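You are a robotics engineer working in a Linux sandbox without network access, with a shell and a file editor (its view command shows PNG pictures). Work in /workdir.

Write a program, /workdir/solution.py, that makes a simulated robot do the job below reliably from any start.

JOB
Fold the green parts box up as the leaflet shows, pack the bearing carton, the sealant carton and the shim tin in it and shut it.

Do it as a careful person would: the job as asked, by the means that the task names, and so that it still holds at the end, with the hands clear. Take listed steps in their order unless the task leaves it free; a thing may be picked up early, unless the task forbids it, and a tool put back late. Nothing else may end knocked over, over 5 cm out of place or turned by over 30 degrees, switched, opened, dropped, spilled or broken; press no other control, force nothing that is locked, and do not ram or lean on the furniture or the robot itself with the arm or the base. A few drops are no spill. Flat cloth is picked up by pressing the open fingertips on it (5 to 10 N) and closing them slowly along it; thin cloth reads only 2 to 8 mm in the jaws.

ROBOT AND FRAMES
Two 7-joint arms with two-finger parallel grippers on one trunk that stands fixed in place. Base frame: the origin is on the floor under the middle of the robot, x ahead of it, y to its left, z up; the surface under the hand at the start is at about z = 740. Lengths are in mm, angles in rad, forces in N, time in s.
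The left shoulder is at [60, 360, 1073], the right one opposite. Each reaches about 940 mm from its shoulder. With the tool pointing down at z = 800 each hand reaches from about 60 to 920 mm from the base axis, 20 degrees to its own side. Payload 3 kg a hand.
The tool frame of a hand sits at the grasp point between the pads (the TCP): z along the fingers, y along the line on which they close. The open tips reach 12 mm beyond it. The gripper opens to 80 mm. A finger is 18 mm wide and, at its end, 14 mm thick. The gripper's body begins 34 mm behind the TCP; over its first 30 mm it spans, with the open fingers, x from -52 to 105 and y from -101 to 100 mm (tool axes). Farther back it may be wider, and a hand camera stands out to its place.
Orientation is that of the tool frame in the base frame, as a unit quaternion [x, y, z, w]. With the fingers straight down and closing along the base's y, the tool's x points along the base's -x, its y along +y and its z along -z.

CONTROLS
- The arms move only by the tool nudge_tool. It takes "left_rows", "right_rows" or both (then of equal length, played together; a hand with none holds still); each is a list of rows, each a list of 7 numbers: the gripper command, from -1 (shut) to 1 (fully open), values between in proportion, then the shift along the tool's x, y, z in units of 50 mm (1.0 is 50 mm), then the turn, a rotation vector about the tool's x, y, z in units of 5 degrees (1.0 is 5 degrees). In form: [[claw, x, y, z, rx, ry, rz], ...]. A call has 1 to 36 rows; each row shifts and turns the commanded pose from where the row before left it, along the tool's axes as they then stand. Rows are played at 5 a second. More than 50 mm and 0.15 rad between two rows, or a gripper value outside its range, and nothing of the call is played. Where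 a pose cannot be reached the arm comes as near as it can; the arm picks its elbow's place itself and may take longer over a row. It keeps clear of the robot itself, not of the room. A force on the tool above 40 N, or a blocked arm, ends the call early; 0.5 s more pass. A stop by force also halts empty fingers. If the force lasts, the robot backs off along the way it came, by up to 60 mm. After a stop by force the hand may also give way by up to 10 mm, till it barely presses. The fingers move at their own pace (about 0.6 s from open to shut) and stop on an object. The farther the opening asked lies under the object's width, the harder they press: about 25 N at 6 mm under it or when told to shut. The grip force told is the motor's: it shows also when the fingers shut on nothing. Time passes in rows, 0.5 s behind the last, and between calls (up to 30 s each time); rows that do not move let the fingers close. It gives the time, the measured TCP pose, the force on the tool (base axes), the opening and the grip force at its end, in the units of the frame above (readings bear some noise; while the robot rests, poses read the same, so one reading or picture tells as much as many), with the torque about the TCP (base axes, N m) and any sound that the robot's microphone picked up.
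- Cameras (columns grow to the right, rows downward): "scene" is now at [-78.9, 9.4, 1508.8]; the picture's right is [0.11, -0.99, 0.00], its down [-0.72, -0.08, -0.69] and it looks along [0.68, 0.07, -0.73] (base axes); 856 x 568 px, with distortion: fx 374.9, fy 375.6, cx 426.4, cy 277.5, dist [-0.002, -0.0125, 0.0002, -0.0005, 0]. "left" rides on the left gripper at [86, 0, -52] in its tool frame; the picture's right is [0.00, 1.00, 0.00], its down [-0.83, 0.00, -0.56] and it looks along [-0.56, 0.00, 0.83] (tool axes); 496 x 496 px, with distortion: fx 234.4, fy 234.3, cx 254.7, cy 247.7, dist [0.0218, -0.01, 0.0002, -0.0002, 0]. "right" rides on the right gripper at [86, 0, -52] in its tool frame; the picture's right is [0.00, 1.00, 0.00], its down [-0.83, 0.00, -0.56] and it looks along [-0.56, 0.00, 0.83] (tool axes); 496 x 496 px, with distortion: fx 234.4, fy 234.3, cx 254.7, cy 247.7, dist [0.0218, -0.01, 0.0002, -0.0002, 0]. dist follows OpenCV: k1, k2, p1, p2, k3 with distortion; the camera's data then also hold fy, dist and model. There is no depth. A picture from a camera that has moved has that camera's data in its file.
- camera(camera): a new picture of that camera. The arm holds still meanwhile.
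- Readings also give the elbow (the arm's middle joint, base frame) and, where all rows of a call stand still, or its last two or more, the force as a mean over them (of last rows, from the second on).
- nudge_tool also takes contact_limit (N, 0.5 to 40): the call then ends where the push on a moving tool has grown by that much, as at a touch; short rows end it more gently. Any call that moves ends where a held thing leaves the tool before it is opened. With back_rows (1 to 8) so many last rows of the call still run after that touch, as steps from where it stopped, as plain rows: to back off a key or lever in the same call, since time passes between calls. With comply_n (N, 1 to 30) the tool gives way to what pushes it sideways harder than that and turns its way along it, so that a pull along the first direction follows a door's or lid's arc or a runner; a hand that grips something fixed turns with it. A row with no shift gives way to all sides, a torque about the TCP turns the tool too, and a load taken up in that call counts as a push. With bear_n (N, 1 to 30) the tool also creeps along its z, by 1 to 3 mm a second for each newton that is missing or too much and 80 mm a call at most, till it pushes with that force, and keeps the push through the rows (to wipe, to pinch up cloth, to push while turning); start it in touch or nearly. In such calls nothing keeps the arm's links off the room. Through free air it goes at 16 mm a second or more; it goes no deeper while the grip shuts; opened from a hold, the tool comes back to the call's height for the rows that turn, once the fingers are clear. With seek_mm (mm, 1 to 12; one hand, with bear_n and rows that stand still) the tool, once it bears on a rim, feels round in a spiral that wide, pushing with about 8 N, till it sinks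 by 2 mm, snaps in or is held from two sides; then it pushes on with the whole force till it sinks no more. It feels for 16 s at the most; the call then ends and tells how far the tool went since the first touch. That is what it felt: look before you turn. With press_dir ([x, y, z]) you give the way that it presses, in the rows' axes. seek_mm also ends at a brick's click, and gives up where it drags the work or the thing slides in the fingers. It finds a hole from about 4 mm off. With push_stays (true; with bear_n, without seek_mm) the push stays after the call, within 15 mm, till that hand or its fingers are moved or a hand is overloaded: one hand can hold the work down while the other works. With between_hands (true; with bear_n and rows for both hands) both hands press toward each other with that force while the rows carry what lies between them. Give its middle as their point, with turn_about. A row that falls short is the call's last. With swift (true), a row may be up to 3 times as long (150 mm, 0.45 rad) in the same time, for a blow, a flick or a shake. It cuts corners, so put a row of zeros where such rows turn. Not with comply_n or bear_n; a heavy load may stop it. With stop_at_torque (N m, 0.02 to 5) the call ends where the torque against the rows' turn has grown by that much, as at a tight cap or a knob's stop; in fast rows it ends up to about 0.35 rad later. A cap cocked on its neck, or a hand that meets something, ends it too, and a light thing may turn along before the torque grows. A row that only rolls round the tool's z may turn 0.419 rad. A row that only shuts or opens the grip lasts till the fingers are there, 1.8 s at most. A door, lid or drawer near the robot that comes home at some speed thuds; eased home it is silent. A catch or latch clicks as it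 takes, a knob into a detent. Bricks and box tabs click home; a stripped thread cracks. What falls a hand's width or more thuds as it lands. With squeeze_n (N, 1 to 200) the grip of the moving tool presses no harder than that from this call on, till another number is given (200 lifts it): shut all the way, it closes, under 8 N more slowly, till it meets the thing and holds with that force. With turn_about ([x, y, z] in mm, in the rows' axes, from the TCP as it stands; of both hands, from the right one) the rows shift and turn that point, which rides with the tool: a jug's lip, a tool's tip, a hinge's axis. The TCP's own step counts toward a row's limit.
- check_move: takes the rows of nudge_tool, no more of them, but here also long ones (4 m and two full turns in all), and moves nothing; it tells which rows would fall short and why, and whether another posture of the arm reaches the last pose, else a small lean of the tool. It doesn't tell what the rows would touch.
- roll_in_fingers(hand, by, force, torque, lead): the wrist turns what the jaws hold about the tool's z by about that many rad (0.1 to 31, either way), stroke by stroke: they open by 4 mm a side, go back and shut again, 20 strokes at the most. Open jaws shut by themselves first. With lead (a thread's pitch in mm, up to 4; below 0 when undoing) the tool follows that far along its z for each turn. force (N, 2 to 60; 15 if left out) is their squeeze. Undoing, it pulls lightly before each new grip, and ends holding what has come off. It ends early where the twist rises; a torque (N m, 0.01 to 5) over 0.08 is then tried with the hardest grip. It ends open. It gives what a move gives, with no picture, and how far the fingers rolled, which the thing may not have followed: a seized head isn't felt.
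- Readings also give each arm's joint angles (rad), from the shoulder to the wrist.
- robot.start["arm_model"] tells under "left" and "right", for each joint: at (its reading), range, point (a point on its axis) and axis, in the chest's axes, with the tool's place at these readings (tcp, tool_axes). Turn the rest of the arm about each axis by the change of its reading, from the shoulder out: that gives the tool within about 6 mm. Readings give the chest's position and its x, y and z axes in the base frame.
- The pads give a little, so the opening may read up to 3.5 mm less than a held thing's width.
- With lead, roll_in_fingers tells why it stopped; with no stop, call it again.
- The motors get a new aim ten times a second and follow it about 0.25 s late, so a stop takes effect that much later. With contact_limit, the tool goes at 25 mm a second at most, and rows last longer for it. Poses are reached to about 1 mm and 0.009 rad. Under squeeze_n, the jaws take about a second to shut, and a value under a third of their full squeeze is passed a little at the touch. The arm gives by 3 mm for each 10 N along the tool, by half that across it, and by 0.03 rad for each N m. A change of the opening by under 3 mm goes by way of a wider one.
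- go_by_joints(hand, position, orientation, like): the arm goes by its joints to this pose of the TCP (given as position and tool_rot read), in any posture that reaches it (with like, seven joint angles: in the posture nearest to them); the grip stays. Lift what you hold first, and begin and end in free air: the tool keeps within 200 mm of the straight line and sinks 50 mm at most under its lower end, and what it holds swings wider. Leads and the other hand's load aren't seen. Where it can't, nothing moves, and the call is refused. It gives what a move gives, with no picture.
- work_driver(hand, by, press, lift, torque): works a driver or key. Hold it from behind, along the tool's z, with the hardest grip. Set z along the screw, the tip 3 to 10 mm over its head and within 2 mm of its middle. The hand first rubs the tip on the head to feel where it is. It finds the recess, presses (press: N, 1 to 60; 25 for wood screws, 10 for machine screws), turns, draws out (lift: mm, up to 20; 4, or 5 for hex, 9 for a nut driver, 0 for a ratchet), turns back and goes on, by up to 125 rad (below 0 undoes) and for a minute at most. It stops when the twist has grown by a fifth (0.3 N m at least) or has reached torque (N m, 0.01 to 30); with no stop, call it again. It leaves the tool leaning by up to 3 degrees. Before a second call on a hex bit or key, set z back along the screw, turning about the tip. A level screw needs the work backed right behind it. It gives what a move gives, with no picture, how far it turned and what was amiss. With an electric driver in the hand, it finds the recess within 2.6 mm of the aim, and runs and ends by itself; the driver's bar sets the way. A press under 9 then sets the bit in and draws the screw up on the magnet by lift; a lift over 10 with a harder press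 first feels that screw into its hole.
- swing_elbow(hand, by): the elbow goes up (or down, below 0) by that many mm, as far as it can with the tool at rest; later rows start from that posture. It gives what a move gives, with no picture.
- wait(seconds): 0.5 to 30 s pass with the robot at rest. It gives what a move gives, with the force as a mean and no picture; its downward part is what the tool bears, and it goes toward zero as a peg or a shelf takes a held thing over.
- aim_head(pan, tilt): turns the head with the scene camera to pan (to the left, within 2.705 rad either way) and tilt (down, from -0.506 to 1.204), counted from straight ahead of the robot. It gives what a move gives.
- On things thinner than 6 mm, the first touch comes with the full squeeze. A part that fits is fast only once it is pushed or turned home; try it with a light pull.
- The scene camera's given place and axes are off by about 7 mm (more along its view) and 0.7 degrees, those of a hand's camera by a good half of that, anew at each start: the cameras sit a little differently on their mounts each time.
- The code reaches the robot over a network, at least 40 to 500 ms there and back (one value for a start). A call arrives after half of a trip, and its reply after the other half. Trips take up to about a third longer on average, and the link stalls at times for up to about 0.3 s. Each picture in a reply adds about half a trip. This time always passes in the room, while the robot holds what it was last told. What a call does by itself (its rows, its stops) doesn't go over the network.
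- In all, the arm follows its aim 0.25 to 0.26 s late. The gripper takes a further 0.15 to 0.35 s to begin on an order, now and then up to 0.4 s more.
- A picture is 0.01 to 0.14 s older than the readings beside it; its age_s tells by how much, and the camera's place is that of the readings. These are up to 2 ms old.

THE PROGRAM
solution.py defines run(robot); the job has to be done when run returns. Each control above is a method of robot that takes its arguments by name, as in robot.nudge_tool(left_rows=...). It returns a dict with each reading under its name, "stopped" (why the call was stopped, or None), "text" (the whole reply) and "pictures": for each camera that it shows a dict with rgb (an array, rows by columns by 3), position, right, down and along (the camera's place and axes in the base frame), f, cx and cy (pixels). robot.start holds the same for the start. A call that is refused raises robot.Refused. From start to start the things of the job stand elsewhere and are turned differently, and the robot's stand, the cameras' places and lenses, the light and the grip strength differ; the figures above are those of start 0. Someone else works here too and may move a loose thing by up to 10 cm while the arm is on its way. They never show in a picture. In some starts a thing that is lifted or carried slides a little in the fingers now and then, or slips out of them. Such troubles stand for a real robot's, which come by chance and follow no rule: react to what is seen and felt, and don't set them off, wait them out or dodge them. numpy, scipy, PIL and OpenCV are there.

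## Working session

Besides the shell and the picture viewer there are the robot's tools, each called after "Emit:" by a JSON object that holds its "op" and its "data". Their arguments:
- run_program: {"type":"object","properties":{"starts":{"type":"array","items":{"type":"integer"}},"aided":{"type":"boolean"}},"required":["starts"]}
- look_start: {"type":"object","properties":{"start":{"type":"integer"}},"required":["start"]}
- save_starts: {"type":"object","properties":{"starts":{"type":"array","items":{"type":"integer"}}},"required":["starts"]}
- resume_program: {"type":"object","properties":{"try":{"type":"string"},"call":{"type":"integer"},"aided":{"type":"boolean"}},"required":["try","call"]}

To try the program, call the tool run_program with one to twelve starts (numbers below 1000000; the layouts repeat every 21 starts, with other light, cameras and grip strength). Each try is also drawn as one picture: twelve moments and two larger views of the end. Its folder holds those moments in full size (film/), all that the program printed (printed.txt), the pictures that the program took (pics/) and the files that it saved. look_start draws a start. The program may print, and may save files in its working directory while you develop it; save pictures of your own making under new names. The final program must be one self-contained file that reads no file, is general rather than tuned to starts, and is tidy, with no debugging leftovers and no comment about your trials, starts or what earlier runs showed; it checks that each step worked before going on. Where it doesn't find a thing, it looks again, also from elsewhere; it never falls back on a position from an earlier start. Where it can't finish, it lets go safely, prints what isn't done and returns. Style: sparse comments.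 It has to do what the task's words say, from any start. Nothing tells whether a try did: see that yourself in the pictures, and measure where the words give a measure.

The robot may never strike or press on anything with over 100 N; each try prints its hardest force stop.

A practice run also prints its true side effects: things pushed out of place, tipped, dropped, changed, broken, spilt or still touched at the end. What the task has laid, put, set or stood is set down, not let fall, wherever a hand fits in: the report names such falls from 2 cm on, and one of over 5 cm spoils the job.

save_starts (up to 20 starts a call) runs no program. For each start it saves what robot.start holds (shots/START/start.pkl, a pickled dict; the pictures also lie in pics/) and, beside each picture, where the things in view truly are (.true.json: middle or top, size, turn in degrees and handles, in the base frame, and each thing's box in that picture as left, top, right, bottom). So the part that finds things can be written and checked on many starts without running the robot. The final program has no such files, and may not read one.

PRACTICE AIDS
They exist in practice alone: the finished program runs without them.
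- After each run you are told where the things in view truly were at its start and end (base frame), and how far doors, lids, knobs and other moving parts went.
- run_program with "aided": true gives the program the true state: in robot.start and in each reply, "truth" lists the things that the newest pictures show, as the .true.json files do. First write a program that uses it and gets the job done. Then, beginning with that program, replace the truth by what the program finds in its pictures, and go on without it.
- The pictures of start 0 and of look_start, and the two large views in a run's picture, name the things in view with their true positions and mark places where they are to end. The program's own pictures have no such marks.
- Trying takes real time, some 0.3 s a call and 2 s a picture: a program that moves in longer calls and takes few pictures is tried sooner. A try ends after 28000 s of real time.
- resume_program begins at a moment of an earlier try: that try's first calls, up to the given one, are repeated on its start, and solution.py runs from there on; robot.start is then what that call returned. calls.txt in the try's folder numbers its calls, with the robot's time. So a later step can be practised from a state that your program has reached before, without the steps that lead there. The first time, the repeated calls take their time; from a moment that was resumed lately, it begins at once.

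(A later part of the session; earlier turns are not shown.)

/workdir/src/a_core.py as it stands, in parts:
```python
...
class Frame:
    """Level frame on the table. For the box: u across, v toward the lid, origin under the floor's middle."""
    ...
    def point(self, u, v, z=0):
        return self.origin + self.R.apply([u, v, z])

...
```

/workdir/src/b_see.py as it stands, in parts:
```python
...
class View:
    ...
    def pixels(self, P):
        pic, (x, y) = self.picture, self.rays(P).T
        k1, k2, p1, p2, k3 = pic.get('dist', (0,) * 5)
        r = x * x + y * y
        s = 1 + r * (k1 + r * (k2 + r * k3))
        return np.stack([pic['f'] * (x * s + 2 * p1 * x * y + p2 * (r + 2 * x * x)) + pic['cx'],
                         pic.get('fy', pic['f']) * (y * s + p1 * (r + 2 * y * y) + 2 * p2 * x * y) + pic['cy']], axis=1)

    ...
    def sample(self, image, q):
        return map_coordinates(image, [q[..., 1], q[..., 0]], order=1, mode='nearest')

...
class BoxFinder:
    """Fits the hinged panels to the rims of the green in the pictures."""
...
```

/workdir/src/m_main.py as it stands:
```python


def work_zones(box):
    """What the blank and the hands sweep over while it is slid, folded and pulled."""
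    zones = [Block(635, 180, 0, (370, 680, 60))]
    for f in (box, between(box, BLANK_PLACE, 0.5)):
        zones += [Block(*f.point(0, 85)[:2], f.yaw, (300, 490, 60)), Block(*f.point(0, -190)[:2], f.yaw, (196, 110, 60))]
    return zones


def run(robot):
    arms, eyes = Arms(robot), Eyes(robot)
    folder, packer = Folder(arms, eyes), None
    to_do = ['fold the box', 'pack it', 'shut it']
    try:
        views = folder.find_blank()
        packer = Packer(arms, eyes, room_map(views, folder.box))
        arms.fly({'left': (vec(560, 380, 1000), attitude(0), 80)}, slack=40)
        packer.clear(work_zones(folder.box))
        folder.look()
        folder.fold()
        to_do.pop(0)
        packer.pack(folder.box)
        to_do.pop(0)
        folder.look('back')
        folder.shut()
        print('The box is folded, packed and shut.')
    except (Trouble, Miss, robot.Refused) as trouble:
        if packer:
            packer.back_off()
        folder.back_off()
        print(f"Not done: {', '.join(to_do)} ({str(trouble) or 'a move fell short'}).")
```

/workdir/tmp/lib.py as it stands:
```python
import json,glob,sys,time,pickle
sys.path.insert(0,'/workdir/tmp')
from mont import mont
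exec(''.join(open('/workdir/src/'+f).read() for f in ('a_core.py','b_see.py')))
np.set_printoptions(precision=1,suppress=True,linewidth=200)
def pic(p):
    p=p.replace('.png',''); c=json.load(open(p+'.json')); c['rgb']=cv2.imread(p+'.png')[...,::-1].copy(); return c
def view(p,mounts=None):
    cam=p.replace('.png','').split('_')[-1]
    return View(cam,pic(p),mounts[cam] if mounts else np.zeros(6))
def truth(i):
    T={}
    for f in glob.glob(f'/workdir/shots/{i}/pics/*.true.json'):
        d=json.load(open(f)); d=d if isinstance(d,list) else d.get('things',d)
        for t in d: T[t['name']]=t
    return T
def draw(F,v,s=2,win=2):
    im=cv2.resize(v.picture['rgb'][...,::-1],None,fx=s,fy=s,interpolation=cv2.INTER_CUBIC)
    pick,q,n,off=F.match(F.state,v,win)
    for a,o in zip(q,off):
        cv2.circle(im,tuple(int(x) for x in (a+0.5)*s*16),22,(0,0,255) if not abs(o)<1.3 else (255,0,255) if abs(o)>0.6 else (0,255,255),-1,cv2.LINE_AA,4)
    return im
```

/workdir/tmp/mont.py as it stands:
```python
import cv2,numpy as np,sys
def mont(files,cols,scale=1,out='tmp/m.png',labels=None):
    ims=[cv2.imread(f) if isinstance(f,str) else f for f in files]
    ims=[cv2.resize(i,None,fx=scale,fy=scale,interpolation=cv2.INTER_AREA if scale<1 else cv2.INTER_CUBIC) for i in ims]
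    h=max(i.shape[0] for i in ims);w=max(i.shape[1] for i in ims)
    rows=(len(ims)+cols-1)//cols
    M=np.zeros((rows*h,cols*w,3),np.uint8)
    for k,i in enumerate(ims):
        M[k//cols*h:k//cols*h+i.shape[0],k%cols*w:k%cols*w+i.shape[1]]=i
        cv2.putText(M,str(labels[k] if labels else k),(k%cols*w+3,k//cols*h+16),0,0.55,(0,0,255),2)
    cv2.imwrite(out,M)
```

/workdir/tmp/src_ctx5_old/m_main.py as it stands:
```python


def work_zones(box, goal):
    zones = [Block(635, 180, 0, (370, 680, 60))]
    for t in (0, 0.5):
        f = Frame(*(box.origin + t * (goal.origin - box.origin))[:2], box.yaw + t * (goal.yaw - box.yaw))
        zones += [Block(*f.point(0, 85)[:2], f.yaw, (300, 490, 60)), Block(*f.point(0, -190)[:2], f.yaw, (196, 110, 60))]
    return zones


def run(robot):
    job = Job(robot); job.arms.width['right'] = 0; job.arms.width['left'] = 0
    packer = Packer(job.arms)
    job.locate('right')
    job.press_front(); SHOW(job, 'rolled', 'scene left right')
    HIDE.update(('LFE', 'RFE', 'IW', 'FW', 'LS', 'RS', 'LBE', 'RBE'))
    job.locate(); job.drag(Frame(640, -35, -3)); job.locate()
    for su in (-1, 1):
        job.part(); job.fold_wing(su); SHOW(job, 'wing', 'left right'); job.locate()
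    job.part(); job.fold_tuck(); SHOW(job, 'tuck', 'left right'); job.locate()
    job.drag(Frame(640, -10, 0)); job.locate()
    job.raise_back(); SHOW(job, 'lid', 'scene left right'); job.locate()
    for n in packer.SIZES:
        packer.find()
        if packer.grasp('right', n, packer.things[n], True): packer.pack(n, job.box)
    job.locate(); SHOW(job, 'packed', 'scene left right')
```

Emit:
{"op": "run_program", "data": {"starts": [10,5,3], "aided": true}}

```text
start 10: the program ran to its end; ended at 226 s after 90 calls; force stops 0; side effects: none; picture: runs/036_start10/film.png
truly, at the start (base frame, mm): green parts box middle [645.0, 199.0, 741.0], turned -2.0 degrees; bearing carton middle [709.0, -209.0, 749.0], turned -118.0 degrees; green parts box inside top [645.0, 200.0, 743.0], turned -2.0 degrees; sealant carton middle [870.0, -15.0, 750.0], turned 166.0 degrees; shim tin middle [820.0, -253.0, 749.0], turned -165.0 degrees; green parts box left side middle [527.0, 203.0, 741.0], turned to -0.0 degrees (shut 90.0, open 0.0); green parts box left back ear middle [532.0, 325.0, 741.0], turned to 0.0 degrees (shut 90.0, open 0.0); green parts box left front ear middle [523.0, 81.0, 741.0], turned to -0.0 degrees (shut 90.0, open 0.0); green parts box back wall middle [650.0, 322.0, 741.0], turned to -0.0 degrees (shut 90.0, open 0.0); green parts box front wall middle [641.0, 76.0, 741.0], turned to -0.0 degrees (shut 90.0, open 0.0); green parts box left lid wing middle [546.0, 447.0, 741.0], turned to 0.0 degrees (shut 90.0, open 0.0); green parts box wall top middle [640.0, 46.0, 741.0], turned to -0.0 degrees (shut 90.0, open 0.0); green parts box inner wall middle [639.0, 16.0, 741.0], turned to -0.0 degrees (shut 90.0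, open 0.0); green parts box lid middle [654.0, 440.0, 741.0], turned to 0.0 degrees (shut 90.0, open 0.0); green parts box right side middle [763.0, 195.0, 741.0], turned to 0.0 degrees (shut 90.0, open 0.0); green parts box right back ear middle [768.0, 317.0, 741.0], turned to 0.0 degrees (shut 90.0, open 0.0)
truly, at the end (base frame, mm): green parts box middle [638.0, 129.0, 742.0], turned 3.0 degrees; bearing carton middle [709.0, -209.0, 749.0], turned -118.0 degrees; green parts box inside top [638.0, 130.0, 743.0], turned 3.0 degrees; sealant carton middle [826.0, -186.0, 750.0], turned -179.0 degrees; shim tin middle [820.0, -253.0, 749.0], turned -165.0 degrees; green parts box right side middle [731.0, 133.0, 768.0], turned to 86.8 degrees (shut 90.0, open 0.0); green parts box right back ear middle [732.0, 255.0, 768.0], turned to -13.5 degrees (shut 90.0, open 0.0); green parts box right front ear middle [744.0, 12.0, 768.0], turned to -13.8 degrees (shut 90.0, open 0.0); green parts box left side middle [545.0, 124.0, 768.0], turned to 87.0 degrees (shut 90.0, open 0.0); green parts box left front ear middle [544.0, 2.0, 768.0], turned to -13.6 degrees (shut 90.0, open 0.0); green parts box back wall middle [632.0, 252.0, 742.0], turned to -0.0 degrees (shut 90.0, open 0.0); green parts box front wall middle [644.0, 6.0, 742.0], turned to 0.1 degrees (shut 90.0, open 0.0); green parts box wall top middle [646.0, -24.0, 742.0], turned to -0.0 degrees (shut 90.0, open 0.0); green parts box inner wall middle [647.0, -54.0, 742.0], turned to -0.1 degrees (shut 90.0, open 0.0); green parts box left back ear middle [532.0, 245.0, 768.0], turned to -14.9 degrees (shut 90.0, open 0.0); green parts box right lid wing middle [734.0, 378.0, 742.0], turned to 0.0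 degrees (shut 90.0, open 0.0)
truly, parts that move: green parts box left side turns from 90 (shut) to 0 (open) degrees: -0 at the start, -0 to 147.6 on the way, 87 at the end; green parts box left back ear turns from 90 (shut) to 0 (open) degrees: 0 at the start, -31.4 to 0.1 on the way, -14.9 at the end; green parts box left front ear turns from 90 (shut) to 0 (open) degrees: -0 at the start, -29.2 to -0 on the way, -13.6 at the end; green parts box back wall turns from 90 (shut) to 0 (open) degrees: -0 at the start, -0 to 0.1 on the way, -0 at the end; green parts box front wall turns from 90 (shut) to 0 (open) degrees: -0 at the start, -0 to 0.1 on the way, 0.1 at the end; green parts box left lid wing turns from 90 (shut) to 0 (open) degrees: 0 at the start, 0 to 0 on the way, 0 at the end; green parts box wall top turns from 90 (shut) to 0 (open) degrees: -0 at the start, -0.1 to -0 on the way, -0 at the end; green parts box inner wall turns from 90 (shut) to 0 (open) degrees: -0 at the start, -0.1 to -0 on the way, -0.1 at the end
t15 L1 q0.85 [644.8 200.2  -1.8] err [-0.2  1.2  0.2] 
  mounts [0.6, -3.29, -0.57, -0.37, -0.43, -0.04] [-0.99, 4.78, 1.01, 0.18, -0.41, 0.23]
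  off bearing carton [ 4.1 -2.4 -0.2]
  off shim tin [ 3.3 -1.6 -0. ]
t45 take seal right (array([830. ,  -7.8, 759.3]), np.float64(-13.42984609428298), array([-27.2,   6.5]), np.float64(56.0)) 31.3
  brought True [ 784.5 -186.   759.3]
  off bearing carton [ 3.9 -2.4 -0.5]
  off shim tin [ 3.1 -1.4 -0. ]
t69 L2 q0.83 [645.2 200.3  -1.8] err [0.2 1.3 0.2] 
t94 L3 q0.85 [639.6 131.1  -2.2] err [-0.4  1.1 -0.2] 
  bear [-5.9 -2.6 -1.8] [ 0.4 -0.7  0. ]
  bear [-4.4 -1.8 -1.8] [-2.  -0.2 -1.3]
t160 L4 q0.82 [641.3 129.    1.4] err [0.3 2.  0.4] LS=88/87
  bear [ 4.8  0.5 -2.4] [ 0.2  1.5 -1.5]
  bear [ 3.4 -1.4 -2.3] [ 0.9  0.3 -1.1]
  ! t222 right hand out of reach, approached as far as the arm can: row 3 (row 3: the arm would meet the other arm; short by 27.0 mm and 0.0 rad)
  ! t223 right hand out of reach, approached as far as the arm can: row 1 (row 1: the arm would meet the other arm; short by 28.0 mm and 0.0 rad)
  MISS [('achieve', 620), ('_look', 1327), ('look', 589), ('fly', 210)]
t223 L5 q0.82 [641.3 129.    1.4] err  RS=87
Not done: fold the box, pack it, shut it (a move fell short).

start 5: the program ran to its end; ended at 85 s after 40 calls; force stops 0; side effects: none; picture: runs/036_start5/film.png
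truly, at the start (base frame, mm): green parts box middle [704.0, 273.0, 741.0], turned 19.0 degrees; bearing carton middle [578.0, 50.0, 749.0], turned -155.0 degrees; green parts box inside top [704.0, 274.0, 743.0], turned 19.0 degrees; sealant carton middle [726.0, -88.0, 750.0], turned 59.0 degrees; shim tin middle [903.0, -90.0, 749.0], turned -134.0 degrees; green parts box left back ear middle [552.0, 350.0, 741.0], turned to 0.0 degrees (shut 90.0, open 0.0); green parts box left lid wing middle [522.0, 468.0, 741.0], turned to 0.0 degrees (shut 90.0, open 0.0); green parts box back wall middle [664.0, 389.0, 741.0], turned to -0.0 degrees (shut 90.0, open 0.0); green parts box left side middle [593.0, 234.0, 741.0], turned to 0.0 degrees (shut 90.0, open 0.0); green parts box lid middle [625.0, 500.0, 741.0], turned to 0.0 degrees (shut 90.0, open 0.0); green parts box left front ear middle [633.0, 118.0, 741.0], turned to -0.0 degrees (shut 90.0, open 0.0); green parts box right back ear middle [775.0, 427.0, 741.0], turned to 0.0 degrees (shut 90.0, open 0.0); green parts box lid flap middle [588.0, 608.0, 741.0], turned to 0.0 degrees (shut 90.0, open 0.0); green parts box inner wall middle [764.0, 100.0, 741.0], turned to -0.0 degrees (shut 90.0, open 0.0); green parts box right lid wing middle [726.0, 539.0, 741.0], turned to 0.0 degrees (shut 90.0, open 0.0); green parts box right side middle [816.0, 311.0, 741.0], turned to 0.0 degrees (shut 90.0, open 0.0)
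truly, at the end (base frame, mm): green parts box middle [704.0, 273.0, 741.0], turned 19.0 degrees; bearing carton middle [578.0, 50.0, 749.0], turned -155.0 degrees; green parts box inside top [704.0, 274.0, 743.0], turned 19.0 degrees; sealant carton middle [726.0, -88.0, 750.0], turned 59.0 degrees; shim tin middle [903.0, -90.0, 749.0], turned -134.0 degrees; green parts box lid middle [625.0, 500.0, 741.0], turned to 0.0 degrees (shut 90.0, open 0.0); green parts box left front ear middle [633.0, 118.0, 741.0], turned to -0.0 degrees (shut 90.0, open 0.0); green parts box left lid wing middle [522.0, 468.0, 741.0], turned to 0.0 degrees (shut 90.0, open 0.0); green parts box inner wall middle [764.0, 100.0, 741.0], turned to -0.0 degrees (shut 90.0, open 0.0); green parts box wall top middle [755.0, 128.0, 741.0], turned to -0.0 degrees (shut 90.0, open 0.0); green parts box lid flap middle [588.0, 608.0, 741.0], turned to 0.0 degrees (shut 90.0, open 0.0); green parts box front wall middle [745.0, 156.0, 741.0], turned to -0.0 degrees (shut 90.0, open 0.0); green parts box back wall middle [664.0, 389.0, 741.0], turned to -0.0 degrees (shut 90.0, open 0.0); green parts box right lid wing middle [726.0, 539.0, 741.0], turned to 0.0 degrees (shut 90.0, open 0.0); green parts box left back ear middle [552.0, 350.0, 741.0], turned to 0.0 degrees (shut 90.0, open 0.0); green parts box left side middle [593.0, 234.0, 741.0], turned to 0.0 degrees (shut 90.0, open 0.0)
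truly, parts that move: green parts box left back ear turns from 90 (shut) to 0 (open) degrees: 0 at the start, 0 to 0 on the way, 0 at the end; green parts box left lid wing turns from 90 (shut) to 0 (open) degrees: 0 at the start, 0 to 0 on the way, 0 at the end; green parts box back wall turns from 90 (shut) to 0 (open) degrees: -0 at the start, -0 to -0 on the way, -0 at the end; green parts box left side turns from 90 (shut) to 0 (open) degrees: 0 at the start, 0 to 0 on the way, 0 at the end; green parts box lid turns from 90 (shut) to 0 (open) degrees: 0 at the start, 0 to 0 on the way, 0 at the end; green parts box left front ear turns from 90 (shut) to 0 (open) degrees: -0 at the start, -0 to -0 on the way, -0 at the end; green parts box right back ear turns from 90 (shut) to 0 (open) degrees: 0 at the start, 0 to 0 on the way, 0 at the end; green parts box lid flap turns from 90 (shut) to 0 (open) degrees: 0 at the start, 0 to 0 on the way, 0 at the end
t76 L1 q0.35 [704.7 272.4  19. ] err [ 0.7 -0.6 -0. ] 
  mounts [-2.75, -2.41, 0.06, -0.01, 0.47, 0.12] [1.23, 2.02, -5.34, -0.04, 0.02, -0.12]
Not done: fold the box, pack it, shut it (the flat box was not found).

start 3: the program ran to its end; ended at 228 s after 105 calls; force stops 0; side effects: none; picture: runs/036_start3/film.png
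truly, at the start (base frame, mm): green parts box middle [713.0, 41.0, 741.0], turned -1.0 degrees; bearing carton middle [582.0, -162.0, 749.0], turned 28.0 degrees; green parts box inside top [713.0, 43.0, 743.0], turned -1.0 degrees; sealant carton middle [629.0, -271.0, 750.0], turned 36.0 degrees; shim tin middle [930.0, -207.0, 749.0], turned -5.0 degrees; green parts box left back ear middle [597.0, 165.0, 741.0], turned to 0.0 degrees (shut 90.0, open 0.0); green parts box left side middle [595.0, 42.0, 741.0], turned to 0.0 degrees (shut 90.0, open 0.0); green parts box left lid wing middle [608.0, 287.0, 741.0], turned to 0.0 degrees (shut 90.0, open 0.0); green parts box back wall middle [715.0, 164.0, 741.0], turned to -0.0 degrees (shut 90.0, open 0.0); green parts box inner wall middle [711.0, -142.0, 741.0], turned to -0.0 degrees (shut 90.0, open 0.0); green parts box left front ear middle [594.0, -80.0, 741.0], turned to -0.0 degrees (shut 90.0, open 0.0); selector rail middle [576.0, -625.0, 759.0], turned -90.0 degrees; selector rail middle [620.0, -625.0, 759.0], turned -90.0 degrees; green parts box lid middle [716.0, 282.0, 741.0], turned to 0.0 degrees (shut 90.0, open 0.0); green parts box wall top middle [712.0, -112.0, 741.0], turned to -0.0 degrees (shut 90.0, open 0.0); selector rail middle [664.0, -625.0, 759.0], turned -90.0 degrees
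truly, at the end (base frame, mm): green parts box middle [637.0, 130.0, 741.0], turned 3.0 degrees; bearing carton middle [743.0, -246.0, 749.0], turned -1.0 degrees; green parts box inside top [637.0, 132.0, 743.0], turned 3.0 degrees; sealant carton middle [629.0, -271.0, 750.0], turned 36.0 degrees; shim tin middle [840.0, -245.0, 749.0], turned -5.0 degrees; green parts box right side middle [730.0, 135.0, 768.0], turned to 86.6 degrees (shut 90.0, open 0.0); green parts box right back ear middle [731.0, 257.0, 768.0], turned to -13.6 degrees (shut 90.0, open 0.0); green parts box right front ear middle [743.0, 14.0, 768.0], turned to -13.9 degrees (shut 90.0, open 0.0); green parts box left side middle [544.0, 126.0, 768.0], turned to 86.4 degrees (shut 90.0, open 0.0); green parts box left front ear middle [544.0, 4.0, 768.0], turned to -13.3 degrees (shut 90.0, open 0.0); green parts box front wall middle [643.0, 7.0, 742.0], turned to 0.0 degrees (shut 90.0, open 0.0); green parts box back wall middle [631.0, 253.0, 742.0], turned to 0.0 degrees (shut 90.0, open 0.0); green parts box wall top middle [645.0, -23.0, 742.0], turned to -0.0 degrees (shut 90.0, open 0.0); green parts box inner wall middle [646.0, -52.0, 742.0], turned to -0.0 degrees (shut 90.0, open 0.0); green parts box left back ear middle [531.0, 247.0, 768.0], turned to -13.3 degrees (shut 90.0, open 0.0); green parts box right lid wing middle [733.0, 380.0, 742.0], turned to 0.0 degrees (shut 90.0, open 0.0)
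truly, parts that move: green parts box left back ear turns from 90 (shut) to 0 (open) degrees: 0 at the start, -29 to 0.1 on the way, -13.3 at the end; green parts box left side turns from 90 (shut) to 0 (open) degrees: 0 at the start, 0 to 147.2 on the way, 86.4 at the end; green parts box left lid wing turns from 90 (shut) to 0 (open) degrees: 0 at the start, 0 to 0 on the way, 0 at the end; green parts box back wall turns from 90 (shut) to 0 (open) degrees: -0 at the start, -0 to 0.1 on the way, 0 at the end; green parts box inner wall turns from 90 (shut) to 0 (open) degrees: -0 at the start, -0 to -0 on the way, -0 at the end; green parts box left front ear turns from 90 (shut) to 0 (open) degrees: -0 at the start, -29 to -0 on the way, -13.3 at the end; green parts box lid turns from 90 (shut) to 0 (open) degrees: 0 at the start, -0.1 to 0.3 on the way, -0 at the end; green parts box wall top turns from 90 (shut) to 0 (open) degrees: -0 at the start, -0 to -0 on the way, -0 at the end
t12 L1 q0.96 [713.3  40.5  -0.4] err [ 0.3 -0.5  0.6] 
  mounts [-1.21, 1.88, -1.54, -0.25, -0.23, 0.12] [4.08, 2.62, -4.68, -0.09, -0.23, -0.27]
t36 take bear right (array([ 582. , -161.8,  760.5]), np.float64(29.4078274399796), array([-0., -0.]), np.float64(76.0)) 51.8
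  brought True [ 744.  -246.   760.5]
  off bearing carton [ 4.6 -2.2  0.9]
t67 take shim right (array([ 923.1, -207.6,  759.4]), np.float64(180.0), array([-35.,   0.]), np.float64(77.0)) 52.3
  brought True [ 834.  -246.   759.4]
  off bearing carton [ 4.  -2.3 -0.8]
  off shim tin [ 3.1 -0.7  0. ]
t91 L2 q0.98 [713.4  40.   -0.4] err [ 0.4 -1.   0.6] 
t113 L3 q0.97 [639.8 130.   -2.1] err [-0.2 -0.  -0.1] 
  bear [-5.   0.  -1.8] [-0.4 -1.  -0.8]
  bear [-4.4  1.4 -2.3] [-2.6 -0.1 -1. ]
t171 L4 q0.94 [640.7 128.7   1.4] err [-0.3 -0.3  0.4] LS=87/86
  bear [ 6.   0.9 -1.1] [0.3 1.7 0.2]
  bear [ 3.3  1.6 -2. ] [ 1.7 -0.6  0.1]
  ! t225 right hand out of reach, approached as far as the arm can: row 3 (row 3: the arm would meet the other arm; short by 32.0 mm and 0.0 rad)
  ! t226 right hand out of reach, approached as far as the arm can: row 1 (row 1: the arm would meet the other arm; short by 28.0 mm and 0.0 rad)
  MISS [('achieve', 620), ('_look', 1327), ('look', 589), ('fly', 210)]
t226 L5 q0.94 [640.7 128.7   1.4] err  RS=87
Not done: fold the box, pack it, shut it (a move fell short).
```

```bash
cd /workdir; cat >> tmp/lib.py <<'E'
def load(p):
    d=pickle.load(open(p,'rb')); M={}
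    d['views']=[View(c,{**q,'rgb':cv2.imdecode(q['rgb'],1)},M.setdefault(c,m)) for c,q,m in d['views']]; d['M']=M
    return d
E
cat > tmp/t6.py <<'E'
from lib import *
d=load(sys.argv[1]); F=BoxFinder(); F.state=d['after']
vs=d['views'][:int(sys.argv[2]) if sys.argv[2:] else 6]
mont([draw(F,v,1.5) for v in vs]+[np.uint8(cv2.cvtColor(cv2.resize(v.green,None,fx=1.5,fy=1.5),cv2.COLOR_GRAY2BGR)*255) for v in vs],2,0.8)
for v in vs:
    P=Frame(*F.state[:3]).point(0,0,3)[None]; print(v.camera,[v.sample(v.rgb[...,k],v.pixels(P)) for k in range(3)])
E
python3 tmp/t6.py runs/036_start5/look01.pkl 2
```

```text
left [array([80.7], dtype=float32), array([116.4], dtype=float32), array([76.7], dtype=float32)]
right [array([79.2], dtype=float32), array([113.1], dtype=float32), array([79.2], dtype=float32)]
```

View /workdir/tmp/m.png

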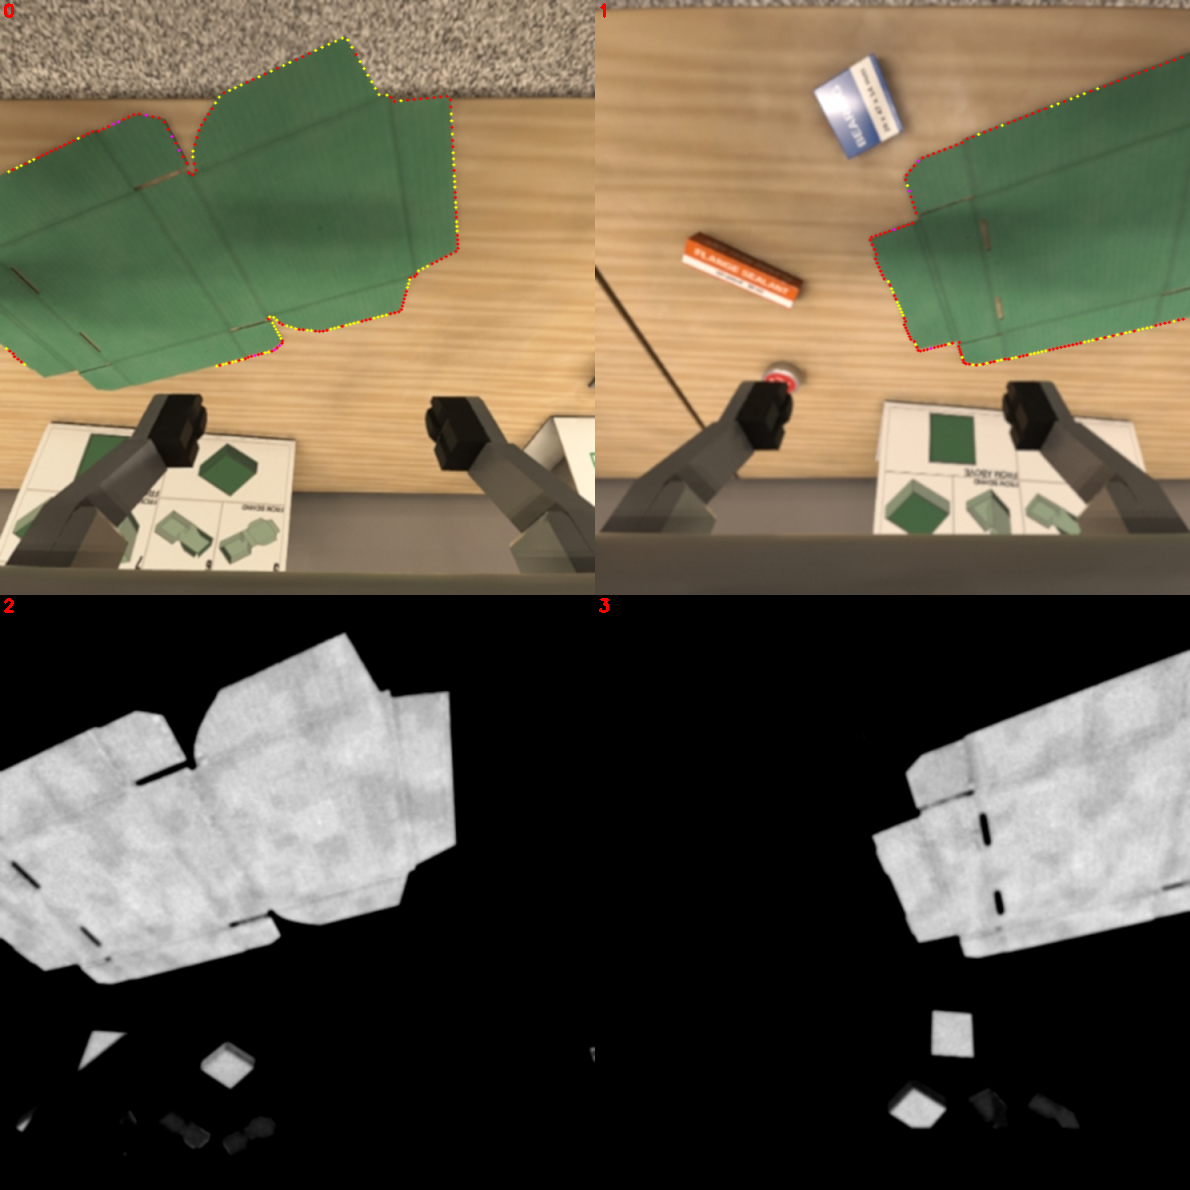

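```bash
cd /workdir && wc -l src/*.py && cat build.sh
```

```text
  220 src/a_core.py
  291 src/b_see.py
  456 src/c_fold.py
  275 src/d_pack.py
   32 src/m_main.py
  116 src/z_dbg.py
 1390 total
cd /workdir; cat src/a_core.py src/b_see.py src/c_fold.py src/d_pack.py src/m_main.py $([ "$1" = final ] || echo src/z_dbg.py) > solution.py; python3 -m py_compile solution.py
```

```bash
cd /workdir && cat src/a_core.py
```

```text
import re
from functools import cache, cached_property
from itertools import product

import cv2
import numpy as np
from scipy.ndimage import map_coordinates
from scipy.optimize import least_squares
from scipy.spatial import ConvexHull
from scipy.spatial.transform import Rotation as Rot

TABLE = 740.0
TIP = 12.5
HANDS = ('left', 'right')
SHOULDER = {'left': np.array([60.0, 360.0]), 'right': np.array([60.0, -360.0])}
YAW_MID = {'left': -65.0, 'right': 65.0}
DOWN = Rot.from_quat([0, 1, 0, 0])
UP = np.array([0.0, 0.0, 1.0])


class Trouble(Exception):
    """The job can't go on."""


class Miss(Exception):
    """This go at a step has failed; it may be tried again."""


def vec(*a):
    return np.array(a, float)


def turn(axis, deg):
    return Rot.from_rotvec(np.radians(deg) * np.asarray(axis, float))


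def wrap(deg, mid=0.0, span=360.0):
    return (deg - mid + span / 2) % span - span / 2 + mid


def cosd(deg):
    return np.cos(np.radians(deg))


def sind(deg):
    return np.sin(np.radians(deg))


def inward(hand, p):
    way = np.append(SHOULDER[hand] - p[:2], 0)
    return way / np.linalg.norm(way)


def drawn_in(hand, p, radius=760):
    return p + inward(hand, p) * max(np.linalg.norm(p[:2] - SHOULDER[hand]) - radius, 0)


def attitude(yaw, lean=(0, 0)):
    """Fingers down, turned by yaw, with the wrist leant toward the level vector lean (degrees)."""
    return turn((-lean[1], lean[0], 0), 1) * turn(UP, yaw) * DOWN


def yaw_and_lean(hand, R):
    back = -R.apply(UP)
    side = np.hypot(back[0], back[1])
    lean = back[:2] / max(side, 1e-9) * np.degrees(np.arctan2(side, back[2]))
    x = (attitude(0, lean) * DOWN.inv()).inv().apply(-R.apply([1, 0, 0]))
    return wrap(np.degrees(np.arctan2(x[1], x[0])), YAW_MID[hand]), lean


def tip_drop(R, width=0):
    """How far the lowest corner of the fingers lies under the TCP."""
    return max(-R.apply([x, y, TIP])[2] for x in (-9, 9) for y in (-width / 2 - 14, width / 2 + 14))


class Frame:
    """Level frame on the table. For the box: u across, v toward the lid, origin under the floor's middle."""

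    def __init__(self, x, y, yaw):
        self.origin = vec(x, y, TABLE)
        self.yaw = yaw
        self.R = turn(UP, yaw)

    def point(self, u, v, z=0):
        return self.origin + self.R.apply([u, v, z])

    def way(self, u, v, z=0):
        return self.R.apply([u, v, z])

    def local(self, p):
        return self.R.inv().apply(p - self.origin)

    def tool(self, yaw, lean_u=0, lean_v=0):
        return self.R * attitude(yaw, (lean_u, lean_v))


class Arms:
    """Moves the hands through poses given in the base frame."""

    def __init__(self, robot):
        self.robot = robot
        self.reply = robot.start
        self.width = {h: float(np.clip(self.opening(h), 0, 80)) for h in HANDS}
        self.aim = {h: self.pose(h) for h in HANDS}
        self.readings = {h: 1 for h in HANDS}
        self.clicks = 0

    def note(self, reply):
        self.reply = reply
        self.clicks += (reply.get('heard') or '').count('click')

    def pose(self, hand):
        return vec(*self.reply[hand + '_position']), Rot.from_quat(self.reply[hand + '_tool_rot'])

    def force(self, hand):
        return vec(*self.reply.get(hand + '_mean force', self.reply[hand + '_force']))

    def opening(self, hand):
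        return self.reply[hand + '_grip_width']

    def plan(self, paths, step):
        """Cut the paths into equally many short steps (position, orientation, opening)."""
        trail = {h: [(*self.aim[h], self.width[h])] for h in paths}
        for goals in zip(*paths.values()):
            legs = [(h, p - trail[h][-1][0], (trail[h][-1][1].inv() * R).as_rotvec(), w) for h, (p, R, *w) in zip(paths, goals)]
            n = int(np.ceil(max(max(1, np.linalg.norm(d) / step - 1e-6, np.linalg.norm(spin) / 0.14) for _, d, spin, _ in legs)))
            for h, d, spin, w in legs:
                p0, R0, w0 = trail[h][-1]
                trail[h] += [(p0 + d * i / n, R0 * Rot.from_rotvec(spin * i / n), w[0] if w else w0) for i in range(1, n + 1)]
        return trail

    def play(self, paths, step=40, press=None, free=False, **options):
        """paths: for each hand equally many (position, orientation[, opening]). True if all was played."""
        trail = self.plan(paths, step)
        first = next(iter(paths))
        if press is not None:
            options['press_dir'] = self.aim[first][1].inv().apply(press).tolist()
        for i in range(0, len(trail[first]) - 1, 36):
            parts = {h: trail[h][i:i + 37] for h in paths}
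            rows = {h + '_rows': [[float(x) for x in (w / 40 - 1, *R0.inv().apply(p - p0) / 50, *np.degrees((R0.inv() * R).as_rotvec()) / 5)]
                                  for (p0, R0, _), (p, R, w) in zip(part, part[1:])] for h, part in parts.items()}
            self.note(self.robot.nudge_tool(**rows, **options))
            text = self.reply['text']
            cut = bool(self.reply['stopped']) or 'out of reach' in text
            for h, part in parts.items():
                self.aim[h], self.width[h] = part[-1][:2], part[-1][2]
                if cut and 'as much as was asked' not in text:
                    self.aim[h], self.readings[h] = self.pose(h), 0
                elif cut or 'bear_n' in options:
                    self.aim[h], self.readings[h] = (self.pose(h)[0], self.aim[h][1]), 0
                elif free and np.linalg.norm(self.force(h)) < 2.5:
                    self.resync(h)
            row = re.search(r'stopped in row (\d+).{0,20}the held thing left', text)
            if row and i + int(row[1]) < len(trail[first]) - 1:
                return self.play({h: trail[h][i + int(row[1]) + 1:] for h in paths}, 49, press, free, **options)
            if cut:
                return bool(row)
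        return True

    def resync(self, hand):
        """In free air the readings scatter about the commanded pose, so their mean is taken for it."""
        self.readings[hand] = min(self.readings[hand] + 1, 4)
        (p, R), (p1, R1), k = self.aim[hand], self.pose(hand), 1 / self.readings[hand]
        self.aim[hand] = (p + k * (p1 - p), R * Rot.from_rotvec(k * (R.inv() * R1).as_rotvec()))

    def must(self, paths, **options):
        if not self.play(paths, **options):
            raise Miss

    def go(self, hand, p, R=None, width=None, **options):
        R = self.aim[hand][1] if R is None else R
        return self.play({hand: [(p, R, self.width[hand] if width is None else width)]}, **options)

    def shift(self, hand, d, **options):
        return self.go(hand, self.aim[hand][0] + d, **options)

    def stay(self, hand, rows=3, width=None, **options):
        return self.play({hand: [(*self.aim[hand], self.width[hand] if width is None else width)] * rows}, **options)

    def grip(self, hand, width, squeeze=200):
        """Set the fingers and wait till they stand still."""
        for _ in range(6):
            before = self.opening(hand)
            self.stay(hand, 4, width, squeeze_n=squeeze)
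            now = self.opening(hand)
            if abs(now - width) < 1.5 or abs(now - before) < 0.5:
                break
        return now

    def wait(self, seconds):
        self.note(self.robot.wait(seconds=seconds))

    def flight(self, hand, p, R, width, over):
        p0, R0 = self.aim[hand]
        a, b = (vec(q[0], q[1], max(q[2], TABLE + TIP + over)) for q in (p0, p))
        (yaw0, lean0), (yaw1, lean1) = yaw_and_lean(hand, R0), yaw_and_lean(hand, R)
        path = [(a, R0, self.width[hand])]
        for t in (1 / 3, 2 / 3, 1):
            path.append((a + t * (b - a), attitude(yaw0 + t * (yaw1 - yaw0), lean0 + t * (lean1 - lean0)), width))
        return path + [(p, R, width)]

    def fly(self, goals, over=95, slack=4, step=48):
        """Up, across and down to the goals (position, orientation, opening) of one hand or both."""
        for _ in range(2):
            self.play({h: self.flight(h, *goal, over) for h, goal in goals.items()}, step, free=True)
            if self.reply['stopped'] and 'force' in self.reply['stopped']:
                break
            if all(np.linalg.norm(self.pose(h)[0] - goal[0]) < slack for h, goal in goals.items()):
                return
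        raise Miss

    def touch(self, hand, d, force=3):
        """Creep along d; True if something was met."""
        return not self.shift(hand, d, step=1.5, contact_limit=force)

    def lean_on(self, hand, force):
        """Press down harder, to about this force. The arm gives outward under load, so it is drawn in as well."""
        f = self.force(hand)
        more = max(force - f[2], 0)
        self.shift(hand, np.append(f[:2] / 5, -more / 2.1) + 0.1 * more * inward(hand, self.aim[hand][0]), step=1)
```

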